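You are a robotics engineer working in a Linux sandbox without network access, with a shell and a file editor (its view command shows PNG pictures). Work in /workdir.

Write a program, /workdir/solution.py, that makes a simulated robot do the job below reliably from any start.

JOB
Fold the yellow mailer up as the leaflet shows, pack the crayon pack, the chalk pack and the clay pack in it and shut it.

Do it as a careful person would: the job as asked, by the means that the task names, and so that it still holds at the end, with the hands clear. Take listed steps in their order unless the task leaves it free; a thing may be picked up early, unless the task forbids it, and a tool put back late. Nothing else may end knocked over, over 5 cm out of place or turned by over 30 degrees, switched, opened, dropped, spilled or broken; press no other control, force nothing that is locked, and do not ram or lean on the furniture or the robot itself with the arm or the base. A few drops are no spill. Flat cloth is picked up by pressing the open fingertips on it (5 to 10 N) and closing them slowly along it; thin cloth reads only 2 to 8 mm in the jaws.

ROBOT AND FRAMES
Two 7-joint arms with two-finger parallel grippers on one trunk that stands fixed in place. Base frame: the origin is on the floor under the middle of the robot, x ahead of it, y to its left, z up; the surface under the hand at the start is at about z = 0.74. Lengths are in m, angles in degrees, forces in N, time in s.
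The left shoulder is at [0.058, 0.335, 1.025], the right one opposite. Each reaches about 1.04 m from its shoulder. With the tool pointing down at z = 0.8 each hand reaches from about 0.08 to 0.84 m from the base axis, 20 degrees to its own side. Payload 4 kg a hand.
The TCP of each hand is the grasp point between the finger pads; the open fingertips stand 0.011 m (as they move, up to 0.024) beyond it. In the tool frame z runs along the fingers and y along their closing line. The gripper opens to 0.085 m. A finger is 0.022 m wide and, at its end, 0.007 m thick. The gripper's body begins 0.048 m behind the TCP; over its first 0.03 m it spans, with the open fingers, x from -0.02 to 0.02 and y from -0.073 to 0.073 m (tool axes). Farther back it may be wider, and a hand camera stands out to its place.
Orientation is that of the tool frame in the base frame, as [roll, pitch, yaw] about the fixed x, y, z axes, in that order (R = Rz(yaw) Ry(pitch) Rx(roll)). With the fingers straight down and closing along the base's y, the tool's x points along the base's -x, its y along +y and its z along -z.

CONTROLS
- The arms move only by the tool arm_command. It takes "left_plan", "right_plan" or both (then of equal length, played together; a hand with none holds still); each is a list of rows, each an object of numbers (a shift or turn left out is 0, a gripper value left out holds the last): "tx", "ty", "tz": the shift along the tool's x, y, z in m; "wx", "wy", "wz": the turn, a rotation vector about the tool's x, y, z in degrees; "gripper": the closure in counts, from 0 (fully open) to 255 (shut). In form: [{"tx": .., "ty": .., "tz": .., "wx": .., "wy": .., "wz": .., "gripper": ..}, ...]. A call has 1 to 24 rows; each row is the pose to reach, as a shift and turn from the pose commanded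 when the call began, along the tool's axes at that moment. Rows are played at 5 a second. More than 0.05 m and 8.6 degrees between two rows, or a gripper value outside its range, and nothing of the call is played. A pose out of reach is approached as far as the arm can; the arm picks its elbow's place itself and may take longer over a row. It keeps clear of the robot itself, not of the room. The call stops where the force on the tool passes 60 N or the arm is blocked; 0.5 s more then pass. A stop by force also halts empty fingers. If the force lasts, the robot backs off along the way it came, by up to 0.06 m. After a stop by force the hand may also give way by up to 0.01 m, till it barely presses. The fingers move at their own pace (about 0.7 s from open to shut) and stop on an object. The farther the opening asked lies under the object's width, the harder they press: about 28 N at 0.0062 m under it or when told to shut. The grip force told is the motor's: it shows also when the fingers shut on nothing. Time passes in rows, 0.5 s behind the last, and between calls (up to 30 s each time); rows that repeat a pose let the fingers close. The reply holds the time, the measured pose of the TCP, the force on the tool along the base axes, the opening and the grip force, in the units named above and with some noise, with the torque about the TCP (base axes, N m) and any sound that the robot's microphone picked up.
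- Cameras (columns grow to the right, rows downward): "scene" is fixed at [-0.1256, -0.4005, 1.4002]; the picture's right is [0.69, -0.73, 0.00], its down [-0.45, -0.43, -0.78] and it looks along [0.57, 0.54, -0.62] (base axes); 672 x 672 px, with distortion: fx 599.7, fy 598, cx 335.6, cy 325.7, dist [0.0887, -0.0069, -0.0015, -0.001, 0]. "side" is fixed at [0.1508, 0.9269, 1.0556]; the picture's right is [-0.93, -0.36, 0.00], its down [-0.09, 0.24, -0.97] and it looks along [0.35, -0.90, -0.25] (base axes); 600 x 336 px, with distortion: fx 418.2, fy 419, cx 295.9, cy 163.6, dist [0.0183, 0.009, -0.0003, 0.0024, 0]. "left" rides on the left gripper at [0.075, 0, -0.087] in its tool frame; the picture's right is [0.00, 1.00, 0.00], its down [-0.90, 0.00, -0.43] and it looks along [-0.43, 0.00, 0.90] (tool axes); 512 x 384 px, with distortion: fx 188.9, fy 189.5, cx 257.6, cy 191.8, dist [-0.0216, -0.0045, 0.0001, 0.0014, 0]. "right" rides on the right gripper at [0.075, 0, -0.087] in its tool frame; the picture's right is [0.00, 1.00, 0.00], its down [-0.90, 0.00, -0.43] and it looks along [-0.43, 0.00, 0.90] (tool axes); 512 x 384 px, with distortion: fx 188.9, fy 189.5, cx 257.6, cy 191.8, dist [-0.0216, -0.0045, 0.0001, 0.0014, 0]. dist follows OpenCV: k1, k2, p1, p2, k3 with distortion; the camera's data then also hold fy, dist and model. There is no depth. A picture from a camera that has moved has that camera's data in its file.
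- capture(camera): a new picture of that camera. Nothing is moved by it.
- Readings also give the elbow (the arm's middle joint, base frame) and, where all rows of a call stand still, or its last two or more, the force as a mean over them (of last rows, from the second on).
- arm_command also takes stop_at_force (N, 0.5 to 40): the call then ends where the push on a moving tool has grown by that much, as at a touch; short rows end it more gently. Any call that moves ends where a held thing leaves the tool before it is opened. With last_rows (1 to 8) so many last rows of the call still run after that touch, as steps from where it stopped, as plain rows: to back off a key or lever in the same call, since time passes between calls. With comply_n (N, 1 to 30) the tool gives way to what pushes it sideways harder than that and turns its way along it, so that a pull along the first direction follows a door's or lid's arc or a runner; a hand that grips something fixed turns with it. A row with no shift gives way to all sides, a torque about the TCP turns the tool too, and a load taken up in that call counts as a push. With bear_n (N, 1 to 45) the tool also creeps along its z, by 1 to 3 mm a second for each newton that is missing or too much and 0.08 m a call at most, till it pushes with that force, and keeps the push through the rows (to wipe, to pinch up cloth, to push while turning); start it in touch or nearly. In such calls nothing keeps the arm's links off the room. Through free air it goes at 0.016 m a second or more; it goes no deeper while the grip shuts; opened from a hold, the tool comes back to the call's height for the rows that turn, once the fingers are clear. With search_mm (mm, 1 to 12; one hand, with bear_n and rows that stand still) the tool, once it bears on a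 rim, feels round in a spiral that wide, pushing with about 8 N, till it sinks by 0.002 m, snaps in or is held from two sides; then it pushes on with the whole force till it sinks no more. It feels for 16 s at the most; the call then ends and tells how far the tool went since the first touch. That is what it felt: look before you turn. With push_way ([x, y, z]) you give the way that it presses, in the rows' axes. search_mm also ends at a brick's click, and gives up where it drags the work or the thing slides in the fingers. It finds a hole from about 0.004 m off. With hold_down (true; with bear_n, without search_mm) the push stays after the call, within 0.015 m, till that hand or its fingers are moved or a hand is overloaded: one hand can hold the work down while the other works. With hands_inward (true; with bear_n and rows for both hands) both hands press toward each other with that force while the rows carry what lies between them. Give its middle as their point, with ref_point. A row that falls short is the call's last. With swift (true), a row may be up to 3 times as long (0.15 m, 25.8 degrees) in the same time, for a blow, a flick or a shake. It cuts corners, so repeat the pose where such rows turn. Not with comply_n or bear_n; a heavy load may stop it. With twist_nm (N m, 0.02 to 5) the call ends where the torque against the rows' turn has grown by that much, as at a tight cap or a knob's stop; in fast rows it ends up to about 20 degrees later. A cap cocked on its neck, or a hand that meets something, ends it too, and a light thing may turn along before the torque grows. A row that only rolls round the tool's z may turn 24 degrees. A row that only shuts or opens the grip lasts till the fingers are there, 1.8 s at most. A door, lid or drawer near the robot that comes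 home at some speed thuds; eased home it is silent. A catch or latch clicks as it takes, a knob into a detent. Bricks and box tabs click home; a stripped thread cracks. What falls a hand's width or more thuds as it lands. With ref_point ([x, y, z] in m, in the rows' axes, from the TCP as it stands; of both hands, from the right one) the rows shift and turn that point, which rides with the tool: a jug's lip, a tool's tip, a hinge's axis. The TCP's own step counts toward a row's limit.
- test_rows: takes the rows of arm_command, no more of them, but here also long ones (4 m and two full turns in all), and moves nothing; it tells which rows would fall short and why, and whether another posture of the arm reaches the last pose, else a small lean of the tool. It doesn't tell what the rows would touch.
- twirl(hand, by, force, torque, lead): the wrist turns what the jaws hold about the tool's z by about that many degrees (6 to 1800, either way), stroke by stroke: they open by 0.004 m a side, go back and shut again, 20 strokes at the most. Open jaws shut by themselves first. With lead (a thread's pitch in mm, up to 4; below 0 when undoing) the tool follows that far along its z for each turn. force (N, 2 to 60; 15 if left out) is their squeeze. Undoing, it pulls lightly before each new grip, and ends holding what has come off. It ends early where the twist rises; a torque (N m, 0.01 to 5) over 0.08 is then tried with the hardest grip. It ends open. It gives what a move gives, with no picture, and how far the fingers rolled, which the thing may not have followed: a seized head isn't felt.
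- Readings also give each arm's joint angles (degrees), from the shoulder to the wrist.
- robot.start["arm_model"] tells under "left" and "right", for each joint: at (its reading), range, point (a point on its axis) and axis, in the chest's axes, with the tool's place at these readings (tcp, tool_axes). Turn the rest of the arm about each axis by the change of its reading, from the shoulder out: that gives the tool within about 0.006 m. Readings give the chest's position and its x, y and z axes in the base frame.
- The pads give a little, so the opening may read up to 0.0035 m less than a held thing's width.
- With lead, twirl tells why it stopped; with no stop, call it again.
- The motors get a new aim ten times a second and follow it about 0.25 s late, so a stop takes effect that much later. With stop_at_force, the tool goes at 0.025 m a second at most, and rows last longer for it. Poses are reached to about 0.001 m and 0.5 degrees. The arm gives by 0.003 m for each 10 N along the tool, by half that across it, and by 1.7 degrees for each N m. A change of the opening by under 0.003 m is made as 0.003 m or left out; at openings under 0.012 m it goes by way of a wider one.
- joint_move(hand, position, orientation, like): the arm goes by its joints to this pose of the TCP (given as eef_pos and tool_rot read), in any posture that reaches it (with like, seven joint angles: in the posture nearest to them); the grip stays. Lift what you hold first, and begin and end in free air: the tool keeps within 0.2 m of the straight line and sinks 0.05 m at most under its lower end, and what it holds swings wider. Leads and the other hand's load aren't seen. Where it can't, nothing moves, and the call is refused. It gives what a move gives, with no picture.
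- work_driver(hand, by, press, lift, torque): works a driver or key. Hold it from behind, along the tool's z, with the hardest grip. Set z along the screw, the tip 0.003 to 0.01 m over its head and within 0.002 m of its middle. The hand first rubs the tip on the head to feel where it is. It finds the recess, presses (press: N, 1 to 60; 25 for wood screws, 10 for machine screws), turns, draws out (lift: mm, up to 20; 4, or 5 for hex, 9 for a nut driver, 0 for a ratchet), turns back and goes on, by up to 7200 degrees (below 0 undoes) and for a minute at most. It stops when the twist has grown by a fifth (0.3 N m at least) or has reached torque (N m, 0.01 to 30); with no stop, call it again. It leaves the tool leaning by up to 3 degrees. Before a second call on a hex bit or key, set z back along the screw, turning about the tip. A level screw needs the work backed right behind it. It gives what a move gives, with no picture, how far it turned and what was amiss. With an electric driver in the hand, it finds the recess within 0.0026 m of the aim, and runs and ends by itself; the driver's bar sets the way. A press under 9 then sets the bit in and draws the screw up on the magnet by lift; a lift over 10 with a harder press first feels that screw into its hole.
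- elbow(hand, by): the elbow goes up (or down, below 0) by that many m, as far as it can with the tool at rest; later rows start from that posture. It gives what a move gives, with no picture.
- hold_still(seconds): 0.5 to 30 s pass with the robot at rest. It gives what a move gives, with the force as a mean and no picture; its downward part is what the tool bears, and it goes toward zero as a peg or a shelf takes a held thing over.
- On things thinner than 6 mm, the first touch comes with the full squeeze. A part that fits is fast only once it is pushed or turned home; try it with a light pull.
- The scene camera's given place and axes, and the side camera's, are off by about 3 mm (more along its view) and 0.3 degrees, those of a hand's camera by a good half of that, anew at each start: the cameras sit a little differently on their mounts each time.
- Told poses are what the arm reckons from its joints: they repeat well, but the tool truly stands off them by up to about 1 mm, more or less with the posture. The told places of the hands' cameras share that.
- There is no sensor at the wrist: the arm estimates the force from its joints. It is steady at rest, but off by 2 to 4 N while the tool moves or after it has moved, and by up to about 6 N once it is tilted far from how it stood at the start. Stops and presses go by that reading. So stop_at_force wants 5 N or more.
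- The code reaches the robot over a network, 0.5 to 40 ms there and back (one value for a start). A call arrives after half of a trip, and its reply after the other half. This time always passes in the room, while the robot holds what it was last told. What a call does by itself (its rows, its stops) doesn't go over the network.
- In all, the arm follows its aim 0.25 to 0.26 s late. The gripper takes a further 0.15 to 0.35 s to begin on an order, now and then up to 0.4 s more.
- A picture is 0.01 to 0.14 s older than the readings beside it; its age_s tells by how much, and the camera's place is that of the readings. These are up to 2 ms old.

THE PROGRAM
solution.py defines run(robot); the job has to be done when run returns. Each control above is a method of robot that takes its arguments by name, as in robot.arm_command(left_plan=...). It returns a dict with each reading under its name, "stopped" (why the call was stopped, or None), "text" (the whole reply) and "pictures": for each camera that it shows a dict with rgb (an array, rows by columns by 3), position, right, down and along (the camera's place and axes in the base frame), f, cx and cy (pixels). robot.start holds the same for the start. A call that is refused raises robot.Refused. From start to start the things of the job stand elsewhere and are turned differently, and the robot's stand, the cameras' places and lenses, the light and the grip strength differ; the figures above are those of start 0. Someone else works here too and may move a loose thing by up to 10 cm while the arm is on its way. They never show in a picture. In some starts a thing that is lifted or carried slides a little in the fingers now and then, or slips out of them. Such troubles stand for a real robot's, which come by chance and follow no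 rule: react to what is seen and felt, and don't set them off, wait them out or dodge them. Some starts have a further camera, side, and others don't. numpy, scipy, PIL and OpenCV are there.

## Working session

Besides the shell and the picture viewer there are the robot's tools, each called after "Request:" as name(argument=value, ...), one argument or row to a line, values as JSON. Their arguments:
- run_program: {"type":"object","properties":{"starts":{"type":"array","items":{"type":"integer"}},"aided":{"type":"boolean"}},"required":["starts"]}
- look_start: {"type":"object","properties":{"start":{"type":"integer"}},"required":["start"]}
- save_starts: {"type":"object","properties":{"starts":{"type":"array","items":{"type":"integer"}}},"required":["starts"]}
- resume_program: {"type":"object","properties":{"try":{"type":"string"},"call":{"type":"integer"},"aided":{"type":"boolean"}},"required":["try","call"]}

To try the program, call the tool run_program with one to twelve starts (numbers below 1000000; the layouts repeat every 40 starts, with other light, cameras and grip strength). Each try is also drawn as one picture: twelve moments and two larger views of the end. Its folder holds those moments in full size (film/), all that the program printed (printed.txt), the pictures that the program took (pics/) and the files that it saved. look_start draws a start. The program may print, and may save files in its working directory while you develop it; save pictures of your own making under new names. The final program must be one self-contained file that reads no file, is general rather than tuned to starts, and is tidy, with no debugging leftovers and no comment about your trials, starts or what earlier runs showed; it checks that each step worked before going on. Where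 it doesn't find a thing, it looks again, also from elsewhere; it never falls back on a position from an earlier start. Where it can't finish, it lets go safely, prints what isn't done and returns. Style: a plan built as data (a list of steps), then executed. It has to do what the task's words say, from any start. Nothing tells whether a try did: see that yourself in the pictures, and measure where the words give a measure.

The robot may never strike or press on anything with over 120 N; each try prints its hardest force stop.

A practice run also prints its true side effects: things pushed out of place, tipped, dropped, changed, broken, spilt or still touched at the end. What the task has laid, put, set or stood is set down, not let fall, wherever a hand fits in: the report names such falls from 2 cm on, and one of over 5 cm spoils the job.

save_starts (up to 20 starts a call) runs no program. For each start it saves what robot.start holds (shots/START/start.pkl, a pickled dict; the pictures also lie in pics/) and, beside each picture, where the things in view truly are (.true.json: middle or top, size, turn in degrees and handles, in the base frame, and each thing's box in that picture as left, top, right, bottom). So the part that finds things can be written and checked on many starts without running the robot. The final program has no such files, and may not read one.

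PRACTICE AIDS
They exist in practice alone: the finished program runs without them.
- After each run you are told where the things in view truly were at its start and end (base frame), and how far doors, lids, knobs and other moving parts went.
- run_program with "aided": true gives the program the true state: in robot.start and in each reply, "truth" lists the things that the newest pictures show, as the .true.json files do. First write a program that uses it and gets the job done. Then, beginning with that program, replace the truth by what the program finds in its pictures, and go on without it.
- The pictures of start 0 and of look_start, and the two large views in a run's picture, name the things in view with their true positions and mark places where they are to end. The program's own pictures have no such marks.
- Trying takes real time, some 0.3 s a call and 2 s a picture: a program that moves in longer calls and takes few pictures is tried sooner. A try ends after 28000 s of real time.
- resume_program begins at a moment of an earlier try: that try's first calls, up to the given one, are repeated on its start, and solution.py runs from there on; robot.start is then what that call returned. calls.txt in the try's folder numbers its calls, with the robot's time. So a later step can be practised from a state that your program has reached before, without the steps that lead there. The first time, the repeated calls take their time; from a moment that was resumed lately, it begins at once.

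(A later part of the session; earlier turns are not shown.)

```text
truly, at the end (base frame, m): yellow mailer middle [0.468, 0.134, 0.741], turned -95.0 degrees; crayon pack middle [0.473, 0.184, 0.751], turned -8.0 degrees; yellow mailer inside top [0.472, 0.134, 0.743], turned -95.0 degrees; chalk pack middle [0.465, 0.086, 0.751], turned -4.0 degrees; clay pack middle [0.469, 0.136, 0.751], turned -6.0 degrees; yellow mailer left wall top middle [0.476, 0.224, 0.8], turned to 94.1 degrees (shut 90.0, open 0.0); yellow mailer right wall top middle [0.46, 0.044, 0.8], turned to 94.0 degrees (shut 90.0, open 0.0); yellow mailer left lid wing middle [0.477, 0.214, 0.777], turned to 93.8 degrees (shut 90.0, open 0.0); yellow mailer right lid wing middle [0.462, 0.054, 0.777], turned to 93.1 degrees (shut 90.0, open 0.0); yellow mailer left outer wall middle [0.477, 0.227, 0.771], turned to 89.6 degrees (shut 90.0, open 0.0); yellow mailer left front ear middle [0.448, 0.227, 0.77], turned to 89.4 degrees (shut 90.0, open 0.0); yellow mailer right outer wall middle [0.459, 0.041, 0.771], turned to 89.6 degrees (shut 90.0, open 0.0); yellow mailer left inner wall middle [0.476, 0.22, 0.771], turned to 85.2 degrees (shut 90.0, open 0.0); yellow mailer right front ear middle [0.432, 0.047, 0.77], turned to 89.4 degrees (shut 90.0, open 0.0); yellow mailer right inner wall middle [0.46, 0.048, 0.771], turned to 85.3 degrees (shut 90.0, open 0.0); yellow mailer left back ear middle [0.503, 0.221, 0.769], turned to 89.4 degrees (shut 90.0, open 0.0)
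truly, parts that move: yellow mailer lid turns from 90 (shut) to 0 (open) degrees: -0 at the start, -13.2 to 91.5 on the way, 91.5 at the end; yellow mailer right lid wing turns from 90 (shut) to 0 (open) degrees: 0 at the start, 0 to 172 on the way, 93.1 at the end; yellow mailer back wall turns from 90 (shut) to 0 (open) degrees: -0 at the start, -0 to 144.9 on the way, 91.3 at the end; yellow mailer tuck flap turns from 90 (shut) to 0 (open) degrees: -0 at the start, -0 to 120.1 on the way, 88.1 at the end; yellow mailer right back ear turns from 90 (shut) to 0 (open) degrees: 0 at the start, -15.7 to 172 on the way, 89.4 at the end; yellow mailer left lid wing turns from 90 (shut) to 0 (open) degrees: 0 at the start, 0 to 172 on the way, 93.8 at the end; yellow mailer left back ear turns from 90 (shut) to 0 (open) degrees: 0 at the start, -15.6 to 172 on the way, 89.4 at the end; yellow mailer right outer wall turns from 90 (shut) to 0 (open) degrees: -0 at the start, -0.1 to 95.8 on the way, 89.6 at the end
Done: lay the blank straight
Done: crease the right inner wall
Done: crease the left inner wall
Done: crease the tuck flap
Done: bring the front wall onto the table
Done: crease the front wall
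Done: fold the front wall up
Done: bring the tuck flap within reach
Done: fold the back wall up
Done: bring the sides within reach
Done: fold the right front ear in
Done: fold the right back ear in
Done: fold the left front ear in
Done: fold the left back ear in
Done: push the walls upright
Done: roll the right side over
Done: lock the right side
Done: roll the left side over
Done: lock the left side
Done: press the sides' tops flat
Done: turn the wrists back
Done: bring the box near the packs
Done: fold the right wing in
Done: fold the left wing in
Done: pack the crayon pack
Done: push the crayon pack aside
Done: pack the chalk pack
Done: push the chalk pack aside
Done: pack the clay pack
Done: turn the wrists back
Done: fold the tuck flap
Done: shut the lid

start 262: the program ran to its end; ended at 747 s after 479 calls; force stops 0; side effects: none; picture: runs/091_start262/film.png
truly, at the start (base frame, m): yellow mailer middle [0.34, 0.169, 0.741], turned -105.0 degrees; crayon pack middle [0.317, -0.165, 0.753], turned -71.0 degrees; yellow mailer inside top [0.344, 0.168, 0.743], turned -105.0 degrees; chalk pack middle [0.394, -0.144, 0.753], turned -80.0 degrees; clay pack middle [0.472, -0.123, 0.753], turned -72.0 degrees; art goods tray middle [0.394, -0.144, 0.747], turned -75.0 degrees; green plug middle [0.477, -0.327, 0.746], turned -90.0 degrees; yellow mailer back wall middle [0.416, 0.148, 0.741], turned to -0.0 degrees (shut 90.0, open 0.0); green plug middle [0.477, -0.353, 0.746], turned -90.0 degrees; green lead middle [0.591, -0.34, 0.743]; yellow mailer lid middle [0.49, 0.128, 0.741], turned to -0.0 degrees (shut 90.0, open 0.0); yellow mailer left back ear middle [0.444, 0.256, 0.741], turned to 0.0 degrees (shut 90.0,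 open 0.0); yellow mailer left lid wing middle [0.518, 0.227, 0.741], turned to 0.0 degrees (shut 90.0, open 0.0); yellow mailer right lid wing middle [0.462, 0.028, 0.741], turned to 0.0 degrees (shut 90.0, open 0.0); blue plug middle [0.477, -0.387, 0.746], turned -90.0 degrees; yellow mailer left outer wall middle [0.373, 0.288, 0.741], turned to -0.0 degrees (shut 90.0, open 0.0)
truly, at the end (base frame, m): yellow mailer middle [0.465, 0.131, 0.741], turned -94.0 degrees; crayon pack middle [0.474, 0.179, 0.751], turned -11.0 degrees; yellow mailer inside top [0.469, 0.13, 0.743], turned -94.0 degrees; chalk pack middle [0.465, 0.081, 0.751], turned -1.0 degrees; clay pack middle [0.467, 0.13, 0.751], turned -5.0 degrees; yellow mailer left wall top middle [0.472, 0.221, 0.8], turned to 94.3 degrees (shut 90.0, open 0.0); yellow mailer right wall top middle [0.459, 0.041, 0.8], turned to 93.9 degrees (shut 90.0, open 0.0); yellow mailer left lid wing middle [0.472, 0.211, 0.777], turned to 93.8 degrees (shut 90.0, open 0.0); yellow mailer right lid wing middle [0.461, 0.05, 0.777], turned to 93.5 degrees (shut 90.0, open 0.0); yellow mailer left outer wall middle [0.472, 0.224, 0.771], turned to 89.6 degrees (shut 90.0, open 0.0); yellow mailer left inner wall middle [0.471, 0.217, 0.771], turned to 84.9 degrees (shut 90.0, open 0.0); yellow mailer left front ear middle [0.443, 0.223, 0.77], turned to 89.4 degrees (shut 90.0, open 0.0); yellow mailer right outer wall middle [0.459, 0.037, 0.771], turned to 89.6 degrees (shut 90.0, open 0.0); yellow mailer right front ear middle [0.431, 0.043, 0.77], turned to 89.4 degrees (shut 90.0, open 0.0); yellow mailer right inner wall middle [0.459, 0.045, 0.771], turned to 85.4 degrees (shut 90.0, open 0.0); yellow mailer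 left back ear middle [0.499, 0.219, 0.769], turned to 89.4 degrees (shut 90.0, open 0.0)
truly, parts that move: yellow mailer back wall turns from 90 (shut) to 0 (open) degrees: -0 at the start, -0 to 144.7 on the way, 91.3 at the end; yellow mailer lid turns from 90 (shut) to 0 (open) degrees: -0 at the start, -12.5 to 91.5 on the way, 91.5 at the end; yellow mailer left back ear turns from 90 (shut) to 0 (open) degrees: 0 at the start, -15.2 to 172 on the way, 89.4 at the end; yellow mailer left lid wing turns from 90 (shut) to 0 (open) degrees: 0 at the start, 0 to 172 on the way, 93.8 at the end; yellow mailer right lid wing turns from 90 (shut) to 0 (open) degrees: 0 at the start, 0 to 172 on the way, 93.5 at the end; yellow mailer left outer wall turns from 90 (shut) to 0 (open) degrees: -0 at the start, -0.1 to 90.4 on the way, 89.6 at the end; yellow mailer left wall top turns from 90 (shut) to 0 (open) degrees: -0 at the start, -0 to 110.3 on the way, 94.3 at the end; yellow mailer left inner wall turns from 90 (shut) to 0 (open) degrees: -0 at the start, -0.2 to 108.9 on the way, 84.9 at the end
Done: lay the blank straight
Done: crease the right inner wall
Done: crease the left inner wall
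Done: crease the tuck flap
Done: bring the front wall onto the table
Done: crease the front wall
Done: fold the front wall up
Done: bring the tuck flap within reach
Done: fold the back wall up
Done: bring the sides within reach
Done: fold the right front ear in
Done: fold the right back ear in
Done: fold the left front ear in
Done: fold the left back ear in
Done: push the walls upright
Done: roll the right side over
Done: lock the right side
Done: roll the left side over
Done: lock the left side
Done: press the sides' tops flat
Done: turn the wrists back
Done: bring the box near the packs
Done: fold the right wing in
Done: fold the left wing in
Done: pack the crayon pack
Done: push the crayon pack aside
Done: pack the chalk pack
Done: push the chalk pack aside
Done: pack the clay pack
Done: turn the wrists back
Done: fold the tuck flap
Done: shut the lid

start 264: the program ran to its end; ended at 438 s after 283 calls; force stops 0; side effects: none; picture: runs/091_start264/film.png
truly, at the start (base frame, m): yellow mailer middle [0.354, 0.209, 0.741], turned -93.0 degrees; crayon pack middle [0.304, -0.146, 0.753], turned -96.0 degrees; yellow mailer inside top [0.358, 0.209, 0.743], turned -93.0 degrees; chalk pack middle [0.382, -0.16, 0.753], turned -105.0 degrees; clay pack middle [0.461, -0.173, 0.753], turned -97.0 degrees; green plug middle [0.477, -0.327, 0.746], turned -90.0 degrees; art goods tray middle [0.382, -0.16, 0.747], turned -100.0 degrees; green plug middle [0.477, -0.353, 0.746], turned -90.0 degrees; green lead middle [0.591, -0.34, 0.743]; blue plug middle [0.477, -0.387, 0.746], turned -90.0 degrees; yellow mailer left lid wing middle [0.514, 0.305, 0.741], turned to 0.0 degrees (shut 90.0, open 0.0); yellow mailer lid middle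 [0.509, 0.202, 0.741], turned to -0.0 degrees (shut 90.0, open 0.0); yellow mailer back wall middle [0.432, 0.206, 0.741], turned to -0.0 degrees (shut 90.0, open 0.0); yellow mailer left back ear middle [0.436, 0.317, 0.741], turned to 0.0 degrees (shut 90.0, open 0.0); blue plug middle [0.477, -0.413, 0.746], turned -90.0 degrees; blue lead middle [0.591, -0.4, 0.743]
truly, at the end (base frame, m): yellow mailer middle [0.425, 0.199, 0.741], turned -93.0 degrees; crayon pack middle [0.304, -0.146, 0.753], turned -96.0 degrees; yellow mailer inside top [0.429, 0.199, 0.743], turned -93.0 degrees; chalk pack middle [0.382, -0.16, 0.753], turned -105.0 degrees; clay pack middle [0.461, -0.173, 0.753], turned -97.0 degrees; yellow mailer tuck flap middle [0.545, 0.192, 0.905], turned to 21.3 degrees (shut 90.0, open 0.0); yellow mailer left lid wing middle [0.528, 0.297, 0.836], turned to 0.1 degrees (shut 90.0, open 0.0); yellow mailer right lid wing middle [0.516, 0.091, 0.837], turned to 0.3 degrees (shut 90.0, open 0.0); yellow mailer lid middle [0.522, 0.194, 0.837], turned to 0.5 degrees (shut 90.0, open 0.0); yellow mailer right front ear middle [0.374, 0.113, 0.777], turned to 92.4 degrees (shut 90.0, open 0.0); yellow mailer left front ear middle [0.384, 0.291, 0.777], turned to 93.8 degrees (shut 90.0, open 0.0); yellow mailer right back ear middle [0.463, 0.109, 0.776], turned to 96.0 degrees (shut 90.0, open 0.0); yellow mailer left back ear middle [0.473, 0.283, 0.776], turned to 99.1 degrees (shut 90.0, open 0.0); yellow mailer left inner wall middle [0.436, 0.385, 0.753], turned to 22.2 degrees (shut 90.0, open 0.0); yellow mailer right inner wall middle [0.414, 0.014, 0.753], turned to 22.3 degrees (shut 90.0, open 0.0); yellow mailer right wall top middle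 [0.416, 0.044, 0.742], turned to 0.7 degrees (shut 90.0, open 0.0)
truly, parts that move: yellow mailer left lid wing turns from 90 (shut) to 0 (open) degrees: 0 at the start, 0 to 0.1 on the way, 0.1 at the end; yellow mailer lid turns from 90 (shut) to 0 (open) degrees: -0 at the start, -0 to 14.4 on the way, 0.5 at the end; yellow mailer back wall turns from 90 (shut) to 0 (open) degrees: -0 at the start, -0 to 143.8 on the way, 63 at the end; yellow mailer left back ear turns from 90 (shut) to 0 (open) degrees: 0 at the start, -13.4 to 169 on the way, 99.1 at the end; yellow mailer left outer wall turns from 90 (shut) to 0 (open) degrees: -0 at the start, -0.1 to 0.3 on the way, 0 at the end; yellow mailer left wall top turns from 90 (shut) to 0 (open) degrees: -0 at the start, -0 to 12.1 on the way, 0.3 at the end; yellow mailer tuck flap turns from 90 (shut) to 0 (open) degrees: -0 at the start, -0 to 47.5 on the way, 21.3 at the end; yellow mailer left inner wall turns from 90 (shut) to 0 (open) degrees: -0 at the start, -0.1 to 52.5 on the way, 22.2 at the end
Done: lay the blank straight
Done: crease the right inner wall
Done: crease the left inner wall
Done: crease the tuck flap
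Done: bring the front wall onto the table
Done: crease the front wall
Done: fold the front wall up
Done: bring the tuck flap within reach
Done: fold the back wall up
Done: bring the sides within reach
Done: fold the right front ear in
Done: fold the right back ear in
Done: fold the left front ear in
Stopped: 'fold the left back ear in' didn't work in 5 attempts. Not done: fold the left back ear in; push the walls upright; roll the right side over; lock the right side; roll the left side over; lock the left side; press the sides' tops flat; turn the wrists back; bring the box near the packs; fold the right wing in; fold the left wing in; pack the crayon pack; push the crayon pack aside; pack the chalk pack; push the chalk pack aside; pack the clay pack; turn the wrists back; fold the tuck flap; shut the lid.

start 265: the program ran to its end; ended at 724 s after 473 calls; force stops 0; side effects: none; picture: runs/091_start265/film.png
truly, at the start (base frame, m): yellow mailer middle [0.327, 0.125, 0.741], turned -73.0 degrees; crayon pack middle [0.321, -0.289, 0.753], turned -65.0 degrees; yellow mailer inside top [0.331, 0.126, 0.743], turned -73.0 degrees; chalk pack middle [0.395, -0.261, 0.753], turned -74.0 degrees; clay pack middle [0.47, -0.233, 0.753], turned -66.0 degrees; mailer leaflet middle [0.715, 0.124, 0.873], turned -84.0 degrees; yellow mailer right lid wing middle [0.506, 0.073, 0.741], turned to 0.0 degrees (shut 90.0, open 0.0); yellow mailer lid middle [0.475, 0.171, 0.741], turned to -0.0 degrees (shut 90.0, open 0.0); yellow mailer tuck flap middle [0.545, 0.193, 0.741], turned to -0.0 degrees (shut 90.0, open 0.0); yellow mailer right back ear middle [0.434, 0.042, 0.741], turned to 0.0 degrees (shut 90.0, open 0.0); yellow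 mailer back wall middle [0.402, 0.149, 0.741], turned to -0.0 degrees (shut 90.0, open 0.0); art goods tray middle [0.395, -0.261, 0.747], turned -69.0 degrees; green plug middle [0.477, -0.427, 0.746], turned -90.0 degrees; yellow mailer left lid wing middle [0.445, 0.27, 0.741], turned to 0.0 degrees (shut 90.0, open 0.0); green plug middle [0.477, -0.453, 0.746], turned -90.0 degrees; yellow mailer right outer wall middle [0.364, 0.008, 0.741], turned to -0.0 degrees (shut 90.0, open 0.0)
truly, at the end (base frame, m): yellow mailer middle [0.457, 0.131, 0.741], turned -95.0 degrees; crayon pack middle [0.464, 0.18, 0.751], turned -6.0 degrees; yellow mailer inside top [0.461, 0.131, 0.743], turned -95.0 degrees; chalk pack middle [0.455, 0.082, 0.751], turned -6.0 degrees; clay pack middle [0.459, 0.133, 0.751], turned -4.0 degrees; yellow mailer left wall top middle [0.465, 0.221, 0.8], turned to 94.3 degrees (shut 90.0, open 0.0); yellow mailer right wall top middle [0.45, 0.042, 0.8], turned to 94.0 degrees (shut 90.0, open 0.0); yellow mailer left lid wing middle [0.465, 0.212, 0.777], turned to 93.3 degrees (shut 90.0, open 0.0); yellow mailer right lid wing middle [0.452, 0.051, 0.777], turned to 93.2 degrees (shut 90.0, open 0.0); yellow mailer left outer wall middle [0.465, 0.225, 0.771], turned to 89.6 degrees (shut 90.0, open 0.0); yellow mailer left front ear middle [0.437, 0.224, 0.77], turned to 89.4 degrees (shut 90.0, open 0.0); yellow mailer left inner wall middle [0.464, 0.218, 0.771], turned to 85.0 degrees (shut 90.0, open 0.0); yellow mailer right outer wall middle [0.45, 0.038, 0.771], turned to 89.6 degrees (shut 90.0, open 0.0); yellow mailer right front ear middle [0.422, 0.044, 0.77], turned to 89.4 degrees (shut 90.0, open 0.0); yellow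 mailer right inner wall middle [0.45, 0.045, 0.771], turned to 85.3 degrees (shut 90.0, open 0.0); yellow mailer left back ear middle [0.492, 0.219, 0.769], turned to 89.4 degrees (shut 90.0, open 0.0)
truly, parts that move: yellow mailer right lid wing turns from 90 (shut) to 0 (open) degrees: 0 at the start, 0 to 172 on the way, 93.2 at the end; yellow mailer lid turns from 90 (shut) to 0 (open) degrees: -0 at the start, -11.6 to 91.5 on the way, 91.5 at the end; yellow mailer tuck flap turns from 90 (shut) to 0 (open) degrees: -0 at the start, -0 to 122.1 on the way, 88.1 at the end; yellow mailer right back ear turns from 90 (shut) to 0 (open) degrees: 0 at the start, -16 to 172 on the way, 89.4 at the end; yellow mailer back wall turns from 90 (shut) to 0 (open) degrees: -0 at the start, -0 to 144.9 on the way, 91.3 at the end; yellow mailer left lid wing turns from 90 (shut) to 0 (open) degrees: 0 at the start, 0 to 172 on the way, 93.3 at the end; yellow mailer right outer wall turns from 90 (shut) to 0 (open) degrees: -0 at the start, -0.1 to 95.9 on the way, 89.6 at the end; yellow mailer left back ear turns from 90 (shut) to 0 (open) degrees: 0 at the start, -15.9 to 172 on the way, 89.4 at the end
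Done: lay the blank straight
Done: crease the right inner wall
Done: crease the left inner wall
Done: crease the tuck flap
Done: bring the front wall onto the table
Done: crease the front wall
Done: fold the front wall up
Done: bring the tuck flap within reach
Done: fold the back wall up
Done: bring the sides within reach
Done: fold the right front ear in
Done: fold the right back ear in
Done: fold the left front ear in
Done: fold the left back ear in
Done: push the walls upright
Done: roll the right side over
Done: lock the right side
Done: roll the left side over
Done: lock the left side
Done: press the sides' tops flat
Done: turn the wrists back
Done: bring the box near the packs
Done: fold the right wing in
Done: fold the left wing in
Done: pack the crayon pack
Done: push the crayon pack aside
Done: pack the chalk pack
Done: push the chalk pack aside
Done: pack the clay pack
Done: turn the wrists back
Done: fold the tuck flap
Done: shut the lid

start 266: the program ran to its end; ended at 715 s after 461 calls; force stops 0; side effects: none; picture: runs/091_start266/film.png
truly, at the start (base frame, m): yellow mailer middle [0.348, 0.149, 0.741], turned -90.0 degrees; crayon pack middle [0.288, -0.15, 0.753], turned -91.0 degrees; yellow mailer inside top [0.352, 0.149, 0.743], turned -90.0 degrees; chalk pack middle [0.368, -0.158, 0.753], turned -100.0 degrees; clay pack middle [0.448, -0.165, 0.753], turned -92.0 degrees; green plug middle [0.477, -0.327, 0.746], turned -90.0 degrees; green plug middle [0.477, -0.353, 0.746], turned -90.0 degrees; blue plug middle [0.477, -0.387, 0.746], turned -90.0 degrees; green lead middle [0.591, -0.34, 0.743]; art goods tray middle [0.368, -0.158, 0.747], turned -95.0 degrees; blue plug middle [0.477, -0.413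, 0.746], turned -90.0 degrees; yellow mailer left lid wing middle [0.504, 0.251, 0.741], turned to 0.0 degrees (shut 90.0, open 0.0); yellow mailer left back ear middle [0.426, 0.26, 0.741], turned to 0.0 degrees (shut 90.0, open 0.0); blue lead middle [0.591, -0.4, 0.743]; yellow mailer lid middle [0.503, 0.148, 0.741], turned to -0.0 degrees (shut 90.0, open 0.0); yellow mailer back wall middle [0.427, 0.149, 0.741], turned to -0.0 degrees (shut 90.0, open 0.0)
truly, at the end (base frame, m): yellow mailer middle [0.466, 0.131, 0.741], turned -95.0 degrees; crayon pack middle [0.471, 0.178, 0.751], turned -8.0 degrees; yellow mailer inside top [0.47, 0.131, 0.743], turned -95.0 degrees; chalk pack middle [0.463, 0.081, 0.751], turned -7.0 degrees; clay pack middle [0.467, 0.13, 0.751], turned -6.0 degrees; yellow mailer left wall top middle [0.475, 0.221, 0.8], turned to 94.1 degrees (shut 90.0, open 0.0); yellow mailer right wall top middle [0.458, 0.042, 0.8], turned to 94.0 degrees (shut 90.0, open 0.0); yellow mailer left lid wing middle [0.475, 0.211, 0.777], turned to 93.7 degrees (shut 90.0, open 0.0); yellow mailer right lid wing middle [0.46, 0.051, 0.777], turned to 93.2 degrees (shut 90.0, open 0.0); yellow mailer left outer wall middle [0.475, 0.224, 0.771], turned to 89.6 degrees (shut 90.0, open 0.0); yellow mailer left front ear middle [0.447, 0.224, 0.77], turned to 89.4 degrees (shut 90.0, open 0.0); yellow mailer left inner wall middle [0.474, 0.217, 0.771], turned to 85.2 degrees (shut 90.0, open 0.0); yellow mailer right outer wall middle [0.457, 0.038, 0.771], turned to 89.6 degrees (shut 90.0, open 0.0); yellow mailer right front ear middle [0.43, 0.044, 0.77], turned to 89.4 degrees (shut 90.0, open 0.0); yellow mailer right inner wall middle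 [0.458, 0.045, 0.771], turned to 85.3 degrees (shut 90.0, open 0.0); yellow mailer left back ear middle [0.502, 0.218, 0.769], turned to 89.4 degrees (shut 90.0, open 0.0)
truly, parts that move: yellow mailer left lid wing turns from 90 (shut) to 0 (open) degrees: 0 at the start, 0 to 172 on the way, 93.7 at the end; yellow mailer left back ear turns from 90 (shut) to 0 (open) degrees: 0 at the start, -14.9 to 172 on the way, 89.4 at the end; yellow mailer lid turns from 90 (shut) to 0 (open) degrees: -0 at the start, -12.2 to 91.5 on the way, 91.5 at the end; yellow mailer back wall turns from 90 (shut) to 0 (open) degrees: -0 at the start, -0 to 144.5 on the way, 91.3 at the end; yellow mailer left wall top turns from 90 (shut) to 0 (open) degrees: -0 at the start, -0 to 107.8 on the way, 94.1 at the end; yellow mailer left outer wall turns from 90 (shut) to 0 (open) degrees: -0 at the start, -0.1 to 90.5 on the way, 89.6 at the end; yellow mailer left inner wall turns from 90 (shut) to 0 (open) degrees: -0 at the start, -0.1 to 109.6 on the way, 85.2 at the end; yellow mailer right back ear turns from 90 (shut) to 0 (open) degrees: 0 at the start, -15 to 172 on the way, 89.4 at the end
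Done: lay the blank straight
Done: crease the right inner wall
Done: crease the left inner wall
Done: crease the tuck flap
Done: bring the front wall onto the table
Done: crease the front wall
Done: fold the front wall up
Done: bring the tuck flap within reach
Done: fold the back wall up
Done: bring the sides within reach
Done: fold the right front ear in
Done: fold the right back ear in
Done: fold the left front ear in
Done: fold the left back ear in
Done: push the walls upright
Done: roll the right side over
Done: lock the right side
Done: roll the left side over
Done: lock the left side
Done: press the sides' tops flat
Done: turn the wrists back
Done: bring the box near the packs
Done: fold the right wing in
Done: fold the left wing in
Done: pack the crayon pack
Done: push the crayon pack aside
Done: pack the chalk pack
Done: push the chalk pack aside
Done: pack the clay pack
Done: turn the wrists back
Done: fold the tuck flap
Done: shut the lid

start 267: the program ran to its end; ended at 742 s after 474 calls; force stops 0; side effects: none; picture: runs/091_start267/film.png
truly, at the start (base frame, m): yellow mailer middle [0.314, 0.275, 0.741], turned -122.0 degrees; crayon pack middle [0.47, -0.099, 0.753], turned 101.0 degrees; yellow mailer inside top [0.317, 0.273, 0.743], turned -122.0 degrees; chalk pack middle [0.391, -0.11, 0.753], turned 92.0 degrees; clay pack middle [0.312, -0.12, 0.753], turned 100.0 degrees; blue plug middle [0.477, -0.337, 0.746], turned -90.0 degrees; blue plug middle [0.477, -0.363, 0.746], turned -90.0 degrees; green plug middle [0.477, -0.303, 0.746], turned -90.0 degrees; green plug middle [0.477, -0.277, 0.746], turned -90.0 degrees; blue lead middle [0.591, -0.35, 0.743]; green lead middle [0.591, -0.29, 0.743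]; yellow mailer left back ear middle [0.438, 0.33, 0.741], turned to 0.0 degrees (shut 90.0, open 0.0); yellow mailer left lid wing middle [0.5, 0.282, 0.741], turned to 0.0 degrees (shut 90.0, open 0.0); yellow mailer left inner wall middle [0.412, 0.435, 0.741], turned to -0.0 degrees (shut 90.0, open 0.0); yellow mailer left wall top middle [0.396, 0.408, 0.741], turned to -0.0 degrees (shut 90.0, open 0.0); yellow mailer left outer wall middle [0.378, 0.38, 0.741], turned to -0.0 degrees (shut 90.0, open 0.0)
truly, at the end (base frame, m): yellow mailer middle [0.468, 0.13, 0.741], turned -96.0 degrees; crayon pack middle [0.478, 0.176, 0.751], turned 169.0 degrees; yellow mailer inside top [0.472, 0.129, 0.743], turned -96.0 degrees; chalk pack middle [0.468, 0.08, 0.751], turned -180.0 degrees; clay pack middle [0.47, 0.127, 0.751], turned 179.0 degrees; yellow mailer left wall top middle [0.476, 0.219, 0.8], turned to 94.2 degrees (shut 90.0, open 0.0); yellow mailer right wall top middle [0.459, 0.04, 0.8], turned to 93.9 degrees (shut 90.0, open 0.0); yellow mailer left lid wing middle [0.477, 0.21, 0.777], turned to 93.7 degrees (shut 90.0, open 0.0); yellow mailer left outer wall middle [0.477, 0.223, 0.771], turned to 89.6 degrees (shut 90.0, open 0.0); yellow mailer right lid wing middle [0.461, 0.049, 0.777], turned to 93.3 degrees (shut 90.0, open 0.0); yellow mailer left front ear middle [0.448, 0.222, 0.77], turned to 89.4 degrees (shut 90.0, open 0.0); yellow mailer left inner wall middle [0.476, 0.216, 0.771], turned to 85.1 degrees (shut 90.0, open 0.0); yellow mailer right outer wall middle [0.459, 0.037, 0.771], turned to 89.6 degrees (shut 90.0, open 0.0); yellow mailer right front ear middle [0.431, 0.043, 0.77], turned to 89.4 degrees (shut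 90.0, open 0.0); yellow mailer right inner wall middle [0.459, 0.044, 0.771], turned to 85.4 degrees (shut 90.0, open 0.0); yellow mailer left back ear middle [0.503, 0.217, 0.769], turned to 89.4 degrees (shut 90.0, open 0.0)
truly, parts that move: yellow mailer left back ear turns from 90 (shut) to 0 (open) degrees: 0 at the start, -16.7 to 172 on the way, 89.4 at the end; yellow mailer left lid wing turns from 90 (shut) to 0 (open) degrees: 0 at the start, 0 to 172 on the way, 93.7 at the end; yellow mailer left inner wall turns from 90 (shut) to 0 (open) degrees: -0 at the start, -0.1 to 109 on the way, 85.1 at the end; yellow mailer left wall top turns from 90 (shut) to 0 (open) degrees: -0 at the start, -0 to 111.7 on the way, 94.2 at the end; yellow mailer left outer wall turns from 90 (shut) to 0 (open) degrees: -0 at the start, -0.1 to 90.5 on the way, 89.6 at the end; yellow mailer lid turns from 90 (shut) to 0 (open) degrees: -0 at the start, -13.5 to 91.5 on the way, 91.5 at the end; yellow mailer back wall turns from 90 (shut) to 0 (open) degrees: -0 at the start, -0 to 145.2 on the way, 91.3 at the end; yellow mailer right lid wing turns from 90 (shut) to 0 (open) degrees: 0 at the start, 0 to 172 on the way, 93.3 at the end
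Done: lay the blank straight
Done: crease the right inner wall
Done: crease the left inner wall
Done: crease the tuck flap
Done: bring the front wall onto the table
Done: crease the front wall
Done: fold the front wall up
Done: bring the tuck flap within reach
Done: fold the back wall up
Done: bring the sides within reach
Done: fold the right front ear in
Done: fold the right back ear in
Done: fold the left front ear in
Done: fold the left back ear in
Done: push the walls upright
Done: roll the right side over
Done: lock the right side
Done: roll the left side over
Done: lock the left side
Done: press the sides' tops flat
Done: turn the wrists back
Done: bring the box near the packs
Done: fold the right wing in
Done: fold the left wing in
Done: pack the crayon pack
Done: push the crayon pack aside
Done: pack the chalk pack
Done: push the chalk pack aside
Done: pack the clay pack
Done: turn the wrists back
Done: fold the tuck flap
Done: shut the lid

start 270: the program ran to its end; ended at 727 s after 468 calls; force stops 0; side effects: none; picture: runs/091_start270/film.png
truly, at the start (base frame, m): yellow mailer middle [0.394, 0.307, 0.741], turned -85.0 degrees; crayon pack middle [0.368, -0.06, 0.753], turned -92.0 degrees; yellow mailer inside top [0.398, 0.308, 0.743], turned -85.0 degrees; chalk pack middle [0.447, -0.068, 0.753], turned -101.0 degrees; clay pack middle [0.527, -0.077, 0.753], turned -93.0 degrees; art goods tray middle [0.447, -0.068, 0.747], turned -96.0 degrees; green plug middle [0.527, -0.227, 0.746], turned -90.0 degrees; yellow mailer left lid wing middle [0.54, 0.423, 0.741], turned to 0.0 degrees (shut 90.0, open 0.0); yellow mailer back wall middle [0.473, 0.314, 0.741], turned to -0.0 degrees (shut 90.0, open 0.0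); yellow mailer left back ear middle [0.462, 0.425, 0.741], turned to 0.0 degrees (shut 90.0, open 0.0); yellow mailer lid middle [0.549, 0.32, 0.741], turned to -0.0 degrees (shut 90.0, open 0.0); green plug middle [0.527, -0.253, 0.746], turned -90.0 degrees; green lead middle [0.641, -0.24, 0.743]; yellow mailer tuck flap middle [0.622, 0.327, 0.741], turned to -0.0 degrees (shut 90.0, open 0.0); blue plug middle [0.527, -0.287, 0.746], turned -90.0 degrees; yellow mailer left outer wall middle [0.384, 0.43, 0.741], turned to -0.0 degrees (shut 90.0, open 0.0)
truly, at the end (base frame, m): yellow mailer middle [0.47, 0.152, 0.741], turned -96.0 degrees; crayon pack middle [0.48, 0.203, 0.751], turned -12.0 degrees; yellow mailer inside top [0.474, 0.152, 0.743], turned -96.0 degrees; chalk pack middle [0.47, 0.103, 0.751], turned -3.0 degrees; clay pack middle [0.476, 0.153, 0.751], turned -6.0 degrees; yellow mailer left wall top middle [0.479, 0.242, 0.8], turned to 94.7 degrees (shut 90.0, open 0.0); yellow mailer right wall top middle [0.461, 0.063, 0.8], turned to 94.0 degrees (shut 90.0, open 0.0); yellow mailer left lid wing middle [0.48, 0.232, 0.777], turned to 93.8 degrees (shut 90.0, open 0.0); yellow mailer right lid wing middle [0.464, 0.072, 0.777], turned to 93.6 degrees (shut 90.0, open 0.0); yellow mailer left outer wall middle [0.48, 0.245, 0.771], turned to 89.6 degrees (shut 90.0, open 0.0); yellow mailer left front ear middle [0.451, 0.245, 0.77], turned to 89.4 degrees (shut 90.0, open 0.0); yellow mailer left inner wall middle [0.479, 0.238, 0.771], turned to 84.6 degrees (shut 90.0, open 0.0); yellow mailer right outer wall middle [0.461, 0.059, 0.771], turned to 89.6 degrees (shut 90.0, open 0.0); yellow mailer right inner wall middle [0.462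, 0.066, 0.771], turned to 85.3 degrees (shut 90.0, open 0.0); yellow mailer right front ear middle [0.433, 0.065, 0.77], turned to 89.4 degrees (shut 90.0, open 0.0); yellow mailer left back ear middle [0.506, 0.239, 0.769], turned to 89.4 degrees (shut 90.0, open 0.0)
truly, parts that move: yellow mailer left lid wing turns from 90 (shut) to 0 (open) degrees: 0 at the start, 0 to 172 on the way, 93.8 at the end; yellow mailer back wall turns from 90 (shut) to 0 (open) degrees: -0 at the start, -0.1 to 145.1 on the way, 91.3 at the end; yellow mailer left back ear turns from 90 (shut) to 0 (open) degrees: 0 at the start, -16.5 to 172 on the way, 89.4 at the end; yellow mailer lid turns from 90 (shut) to 0 (open) degrees: -0 at the start, -12.9 to 91.5 on the way, 91.5 at the end; yellow mailer tuck flap turns from 90 (shut) to 0 (open) degrees: -0 at the start, -0 to 122.7 on the way, 88.1 at the end; yellow mailer left outer wall turns from 90 (shut) to 0 (open) degrees: -0 at the start, -0.1 to 90.5 on the way, 89.6 at the end; yellow mailer right back ear turns from 90 (shut) to 0 (open) degrees: 0 at the start, -16.6 to 172 on the way, 89.4 at the end; yellow mailer right lid wing turns from 90 (shut) to 0 (open) degrees: 0 at the start, 0 to 172 on the way, 93.6 at the end
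Done: lay the blank straight
Done: crease the right inner wall
Done: crease the left inner wall
Done: crease the tuck flap
Done: bring the front wall onto the table
Done: crease the front wall
Done: fold the front wall up
Done: bring the tuck flap within reach
Done: fold the back wall up
Done: bring the sides within reach
Done: fold the right front ear in
Done: fold the right back ear in
Done: fold the left front ear in
Done: fold the left back ear in
Done: push the walls upright
Done: roll the right side over
Done: lock the right side
Done: roll the left side over
Done: lock the left side
Done: press the sides' tops flat
Done: turn the wrists back
Done: bring the box near the packs
Done: fold the right wing in
Done: fold the left wing in
Done: pack the crayon pack
Done: push the crayon pack aside
Done: pack the chalk pack
Done: push the chalk pack aside
Done: pack the clay pack
Done: turn the wrists back
Done: fold the tuck flap
Done: shut the lid

start 273: the program ran to its end; ended at 701 s after 472 calls; force stops 0; side effects: none; picture: runs/091_start273/film.png
truly, at the start (base frame, m): yellow mailer middle [0.404, 0.208, 0.741], turned -114.0 degrees; crayon pack middle [0.39, -0.147, 0.753], turned -90.0 degrees; yellow mailer inside top [0.408, 0.206, 0.743], turned -114.0 degrees; chalk pack middle [0.47, -0.152, 0.753], turned -99.0 degrees; clay pack middle [0.549, -0.158, 0.753], turned -91.0 degrees; art goods tray middle [0.47, -0.152, 0.747], turned -94.0 degrees; green plug middle [0.577, -0.327, 0.746], turned -90.0 degrees; yellow mailer left back ear middle [0.52, 0.279, 0.741], turned to 0.0 degrees (shut 90.0, open 0.0); yellow mailer back wall middle [0.476, 0.176, 0.741], turned to -0.0 degrees (shut 90.0, open 0.0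); yellow mailer left outer wall middle [0.454, 0.32, 0.741], turned to -0.0 degrees (shut 90.0, open 0.0); green plug middle [0.577, -0.353, 0.746], turned -90.0 degrees; yellow mailer left wall top middle [0.467, 0.35, 0.741], turned to -0.0 degrees (shut 90.0, open 0.0); yellow mailer right lid wing middle [0.505, 0.051, 0.741], turned to 0.0 degrees (shut 90.0, open 0.0); yellow mailer left lid wing middle [0.588, 0.24, 0.741], turned to 0.0 degrees (shut 90.0, open 0.0); yellow mailer lid middle [0.547, 0.145, 0.741], turned to -0.0 degrees (shut 90.0, open 0.0); yellow mailer left inner wall middle [0.48, 0.38, 0.741], turned to -0.0 degrees (shut 90.0, open 0.0)
truly, at the end (base frame, m): yellow mailer middle [0.465, 0.132, 0.741], turned -95.0 degrees; crayon pack middle [0.472, 0.183, 0.751], turned -5.0 degrees; yellow mailer inside top [0.469, 0.132, 0.743], turned -95.0 degrees; chalk pack middle [0.464, 0.084, 0.751], turned -6.0 degrees; clay pack middle [0.468, 0.135, 0.751], turned -6.0 degrees; yellow mailer left wall top middle [0.474, 0.222, 0.8], turned to 94.4 degrees (shut 90.0, open 0.0); yellow mailer right wall top middle [0.457, 0.042, 0.8], turned to 94.0 degrees (shut 90.0, open 0.0); yellow mailer left lid wing middle [0.474, 0.213, 0.777], turned to 93.5 degrees (shut 90.0, open 0.0); yellow mailer right lid wing middle [0.459, 0.052, 0.777], turned to 93.2 degrees (shut 90.0, open 0.0); yellow mailer left outer wall middle [0.474, 0.225, 0.771], turned to 89.6 degrees (shut 90.0, open 0.0); yellow mailer left front ear middle [0.446, 0.225, 0.77], turned to 89.4 degrees (shut 90.0, open 0.0); yellow mailer right outer wall middle [0.457, 0.039, 0.771], turned to 89.6 degrees (shut 90.0, open 0.0); yellow mailer left inner wall middle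 [0.473, 0.218, 0.771], turned to 84.9 degrees (shut 90.0, open 0.0); yellow mailer right front ear middle [0.429, 0.045, 0.77], turned to 89.4 degrees (shut 90.0, open 0.0); yellow mailer right inner wall middle [0.457, 0.046, 0.771], turned to 85.2 degrees (shut 90.0, open 0.0); yellow mailer left back ear middle [0.501, 0.22, 0.769], turned to 89.4 degrees (shut 90.0, open 0.0)
truly, parts that move: yellow mailer left back ear turns from 90 (shut) to 0 (open) degrees: 0 at the start, -16 to 172 on the way, 89.4 at the end; yellow mailer back wall turns from 90 (shut) to 0 (open) degrees: -0 at the start, -0 to 144.8 on the way, 91.3 at the end; yellow mailer left outer wall turns from 90 (shut) to 0 (open) degrees: -0 at the start, -0.1 to 90.5 on the way, 89.6 at the end; yellow mailer left wall top turns from 90 (shut) to 0 (open) degrees: -0 at the start, -0 to 110.4 on the way, 94.4 at the end; yellow mailer right lid wing turns from 90 (shut) to 0 (open) degrees: 0 at the start, 0 to 172 on the way, 93.2 at the end; yellow mailer left lid wing turns from 90 (shut) to 0 (open) degrees: 0 at the start, 0 to 172 on the way, 93.5 at the end; yellow mailer lid turns from 90 (shut) to 0 (open) degrees: -0 at the start, -12.2 to 91.5 on the way, 91.5 at the end; yellow mailer left inner wall turns from 90 (shut) to 0 (open) degrees: -0 at the start, -0.1 to 109 on the way, 84.9 at the end
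Done: lay the blank straight
Done: crease the right inner wall
Done: crease the left inner wall
Done: crease the tuck flap
Done: bring the front wall onto the table
Done: crease the front wall
Done: fold the front wall up
Done: bring the tuck flap within reach
Done: fold the back wall up
Done: bring the sides within reach
Done: fold the right front ear in
Done: fold the right back ear in
Done: fold the left front ear in
Done: fold the left back ear in
Done: push the walls upright
Done: roll the right side over
Done: lock the right side
Done: roll the left side over
Done: lock the left side
Done: press the sides' tops flat
Done: turn the wrists back
Done: bring the box near the packs
Done: fold the right wing in
Done: fold the left wing in
Done: pack the crayon pack
Done: push the crayon pack aside
Done: pack the chalk pack
Done: push the chalk pack aside
Done: pack the clay pack
Done: turn the wrists back
Done: fold the tuck flap
Done: shut the lid

start 274: the program ran to its end; ended at 700 s after 464 calls; force stops 0; side effects: none; picture: runs/091_start274/film.png
truly, at the start (base frame, m): yellow mailer middle [0.352, 0.158, 0.741], turned -92.0 degrees; crayon pack middle [0.34, -0.212, 0.753], turned -85.0 degrees; yellow mailer inside top [0.356, 0.158, 0.743], turned -92.0 degrees; chalk pack middle [0.42, -0.211, 0.753], turned -94.0 degrees; clay pack middle [0.5, -0.21, 0.753], turned -86.0 degrees; yellow mailer back wall middle [0.43, 0.155, 0.741], turned to -0.0 degrees (shut 90.0, open 0.0); art goods tray middle [0.42, -0.211, 0.747], turned -89.0 degrees; yellow mailer lid middle [0.507, 0.152, 0.741], turned to -0.0 degrees (shut 90.0, open 0.0); yellow mailer left back ear middle [0.433, 0.266, 0.741], turned to 0.0 degrees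 (shut 90.0, open 0.0); yellow mailer left lid wing middle [0.511, 0.255, 0.741], turned to 0.0 degrees (shut 90.0, open 0.0); green plug middle [0.527, -0.377, 0.746], turned -90.0 degrees; yellow mailer right back ear middle [0.425, 0.044, 0.741], turned to 0.0 degrees (shut 90.0, open 0.0); yellow mailer left outer wall middle [0.356, 0.281, 0.741], turned to -0.0 degrees (shut 90.0, open 0.0); yellow mailer right lid wing middle [0.503, 0.049, 0.741], turned to 0.0 degrees (shut 90.0, open 0.0); green plug middle [0.527, -0.403, 0.746], turned -90.0 degrees; yellow mailer front wall middle [0.274, 0.161, 0.741], turned to 0.0 degrees (shut 90.0, open 0.0)
truly, at the end (base frame, m): yellow mailer middle [0.468, 0.131, 0.741], turned -94.0 degrees; crayon pack middle [0.474, 0.18, 0.751], turned -5.0 degrees; yellow mailer inside top [0.472, 0.131, 0.743], turned -94.0 degrees; chalk pack middle [0.468, 0.08, 0.751], turned 1.0 degrees; clay pack middle [0.47, 0.13, 0.751], turned -4.0 degrees; yellow mailer left wall top middle [0.475, 0.221, 0.8], turned to 94.1 degrees (shut 90.0, open 0.0); yellow mailer right wall top middle [0.461, 0.041, 0.8], turned to 93.9 degrees (shut 90.0, open 0.0); yellow mailer left lid wing middle [0.475, 0.211, 0.777], turned to 93.6 degrees (shut 90.0, open 0.0); yellow mailer right lid wing middle [0.463, 0.05, 0.777], turned to 93.5 degrees (shut 90.0, open 0.0); yellow mailer left outer wall middle [0.475, 0.224, 0.771], turned to 89.6 degrees (shut 90.0, open 0.0); yellow mailer left inner wall middle [0.474, 0.217, 0.771], turned to 85.2 degrees (shut 90.0, open 0.0); yellow mailer left front ear middle [0.447, 0.223, 0.77], turned to 89.4 degrees (shut 90.0, open 0.0); yellow mailer right outer wall middle [0.461, 0.038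, 0.771], turned to 89.6 degrees (shut 90.0, open 0.0); yellow mailer right front ear middle [0.433, 0.043, 0.77], turned to 89.4 degrees (shut 90.0, open 0.0); yellow mailer right inner wall middle [0.461, 0.045, 0.771], turned to 85.4 degrees (shut 90.0, open 0.0); yellow mailer left back ear middle [0.502, 0.219, 0.769], turned to 89.4 degrees (shut 90.0, open 0.0)
truly, parts that move: yellow mailer back wall turns from 90 (shut) to 0 (open) degrees: -0 at the start, -0 to 144.5 on the way, 91.3 at the end; yellow mailer lid turns from 90 (shut) to 0 (open) degrees: -0 at the start, -12.9 to 91.5 on the way, 91.5 at the end; yellow mailer left back ear turns from 90 (shut) to 0 (open) degrees: 0 at the start, -14.9 to 172 on the way, 89.4 at the end; yellow mailer left lid wing turns from 90 (shut) to 0 (open) degrees: 0 at the start, 0 to 172 on the way, 93.6 at the end; yellow mailer right back ear turns from 90 (shut) to 0 (open) degrees: 0 at the start, -15 to 172 on the way, 89.4 at the end; yellow mailer left outer wall turns from 90 (shut) to 0 (open) degrees: -0 at the start, -0.1 to 90.4 on the way, 89.6 at the end; yellow mailer right lid wing turns from 90 (shut) to 0 (open) degrees: 0 at the start, 0 to 172 on the way, 93.5 at the end; yellow mailer front wall turns from 90 (shut) to 0 (open) degrees: 0 at the start, 0 to 146.4 on the way, 89.1 at the end
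Done: lay the blank straight
Done: crease the right inner wall
Done: crease the left inner wall
Done: crease the tuck flap
Done: bring the front wall onto the table
Done: crease the front wall
Done: fold the front wall up
Done: bring the tuck flap within reach
Done: fold the back wall up
Done: bring the sides within reach
Done: fold the right front ear in
Done: fold the right back ear in
Done: fold the left front ear in
Done: fold the left back ear in
Done: push the walls upright
Done: roll the right side over
Done: lock the right side
Done: roll the left side over
Done: lock the left side
Done: press the sides' tops flat
Done: turn the wrists back
Done: bring the box near the packs
Done: fold the right wing in
Done: fold the left wing in
Done: pack the crayon pack
Done: push the crayon pack aside
Done: pack the chalk pack
Done: push the chalk pack aside
Done: pack the clay pack
Done: turn the wrists back
Done: fold the tuck flap
Done: shut the lid

start 279: the program ran to its end; ended at 726 s after 466 calls; force stops 0; side effects: none; picture: runs/091_start279/film.png
truly, at the start (base frame, m): yellow mailer middle [0.339, 0.141, 0.741], turned -103.0 degrees; crayon pack middle [0.4, -0.099, 0.753], turned -97.0 degrees; yellow mailer inside top [0.343, 0.14, 0.743], turned -103.0 degrees; chalk pack middle [0.479, -0.115, 0.753], turned -106.0 degrees; clay pack middle [0.557, -0.131, 0.753], turned -98.0 degrees; green plug middle [0.527, -0.277, 0.746], turned -90.0 degrees; green plug middle [0.527, -0.303, 0.746], turned -90.0 degrees; blue plug middle [0.527, -0.337, 0.746], turned -90.0 degrees; blue plug middle [0.527, -0.363, 0.746], turned -90.0 degrees; yellow mailer back wall middle [0.416, 0.123, 0.741], turned to -0.0 degrees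 (shut 90.0, open 0.0); art goods tray middle [0.479, -0.115, 0.747], turned -101.0 degrees; yellow mailer left back ear middle [0.44, 0.231, 0.741], turned to 0.0 degrees (shut 90.0, open 0.0); yellow mailer lid middle [0.491, 0.105, 0.741], turned to -0.0 degrees (shut 90.0, open 0.0); yellow mailer left lid wing middle [0.514, 0.205, 0.741], turned to 0.0 degrees (shut 90.0, open 0.0); yellow mailer left outer wall middle [0.368, 0.261, 0.741], turned to -0.0 degrees (shut 90.0, open 0.0); green lead middle [0.641, -0.29, 0.743]
truly, at the end (base frame, m): yellow mailer middle [0.465, 0.133, 0.741], turned -95.0 degrees; crayon pack middle [0.472, 0.181, 0.751], turned -7.0 degrees; yellow mailer inside top [0.469, 0.133, 0.743], turned -95.0 degrees; chalk pack middle [0.464, 0.083, 0.751], turned -5.0 degrees; clay pack middle [0.469, 0.132, 0.751], turned -5.0 degrees; yellow mailer left wall top middle [0.473, 0.223, 0.8], turned to 94.3 degrees (shut 90.0, open 0.0); yellow mailer right wall top middle [0.458, 0.043, 0.8], turned to 94.1 degrees (shut 90.0, open 0.0); yellow mailer left lid wing middle [0.474, 0.213, 0.777], turned to 93.9 degrees (shut 90.0, open 0.0); yellow mailer right lid wing middle [0.46, 0.052, 0.777], turned to 93.3 degrees (shut 90.0, open 0.0); yellow mailer left outer wall middle [0.473, 0.226, 0.771], turned to 89.6 degrees (shut 90.0, open 0.0); yellow mailer right outer wall middle [0.458, 0.04, 0.771], turned to 89.5 degrees (shut 90.0, open 0.0); yellow mailer left front ear middle [0.445, 0.225, 0.77], turned to 89.4 degrees (shut 90.0, open 0.0); yellow mailer left inner wall middle [0.473, 0.219, 0.771], turned to 85.0 degrees (shut 90.0, open 0.0); yellow mailer right front ear middle [0.43, 0.045, 0.77], turned to 89.4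 degrees (shut 90.0, open 0.0); yellow mailer right inner wall middle [0.458, 0.047, 0.771], turned to 85.2 degrees (shut 90.0, open 0.0); yellow mailer left back ear middle [0.5, 0.22, 0.769], turned to 89.4 degrees (shut 90.0, open 0.0)
truly, parts that move: yellow mailer back wall turns from 90 (shut) to 0 (open) degrees: -0 at the start, -0 to 144.9 on the way, 91.3 at the end; yellow mailer left back ear turns from 90 (shut) to 0 (open) degrees: 0 at the start, -16.1 to 172 on the way, 89.4 at the end; yellow mailer lid turns from 90 (shut) to 0 (open) degrees: -0 at the start, -14.2 to 91.5 on the way, 91.5 at the end; yellow mailer left lid wing turns from 90 (shut) to 0 (open) degrees: 0 at the start, 0 to 172 on the way, 93.9 at the end; yellow mailer left outer wall turns from 90 (shut) to 0 (open) degrees: -0 at the start, -0.1 to 90.4 on the way, 89.6 at the end; yellow mailer left inner wall turns from 90 (shut) to 0 (open) degrees: -0 at the start, -0 to 110 on the way, 85 at the end; yellow mailer left wall top turns from 90 (shut) to 0 (open) degrees: -0 at the start, -0 to 107.5 on the way, 94.3 at the end; yellow mailer right lid wing turns from 90 (shut) to 0 (open) degrees: 0 at the start, 0 to 172 on the way, 93.3 at the end
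Done: lay the blank straight
Done: crease the right inner wall
Done: crease the left inner wall
Done: crease the tuck flap
Done: bring the front wall onto the table
Done: crease the front wall
Done: fold the front wall up
Done: bring the tuck flap within reach
Done: fold the back wall up
Done: bring the sides within reach
Done: fold the right front ear in
Done: fold the right back ear in
Done: fold the left front ear in
Done: fold the left back ear in
Done: push the walls upright
Done: roll the right side over
Done: lock the right side
Done: roll the left side over
Done: lock the left side
Done: press the sides' tops flat
Done: turn the wrists back
Done: bring the box near the packs
Done: fold the right wing in
Done: fold the left wing in
Done: pack the crayon pack
Done: push the crayon pack aside
Done: pack the chalk pack
Done: push the chalk pack aside
Done: pack the clay pack
Done: turn the wrists back
Done: fold the tuck flap
Done: shut the lid
```

```bash
cd /workdir; diff solution.py solution_091.py && echo same; ls runs/091_start264/pics | grep right.png | tr '\n' ' '; grep capture runs/091_start264/calls.txt | awk '{print $1}' | tr '\n' ' '
```

```text
same
000_right.png 005_right.png 009_right.png 014_right.png 020_right.png 029_right.png 039_right.png 063_right.png 089_right.png 114_right.png 139_right.png 154_right.png 178_right.png 192_right.png 205_right.png 220_right.png 233_right.png 248_right.png 262_right.png 276_right.png 291_right.png 305_right.png 319_right.png 4 5 7 8 11 12 16 17 24 25 32 33 52 53 74 75 95 96 116 117 129 130 149 150 161 162 173 174 186 187 198 199 211 212 224 225 237 238 250 251 263 264 276 277 
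```

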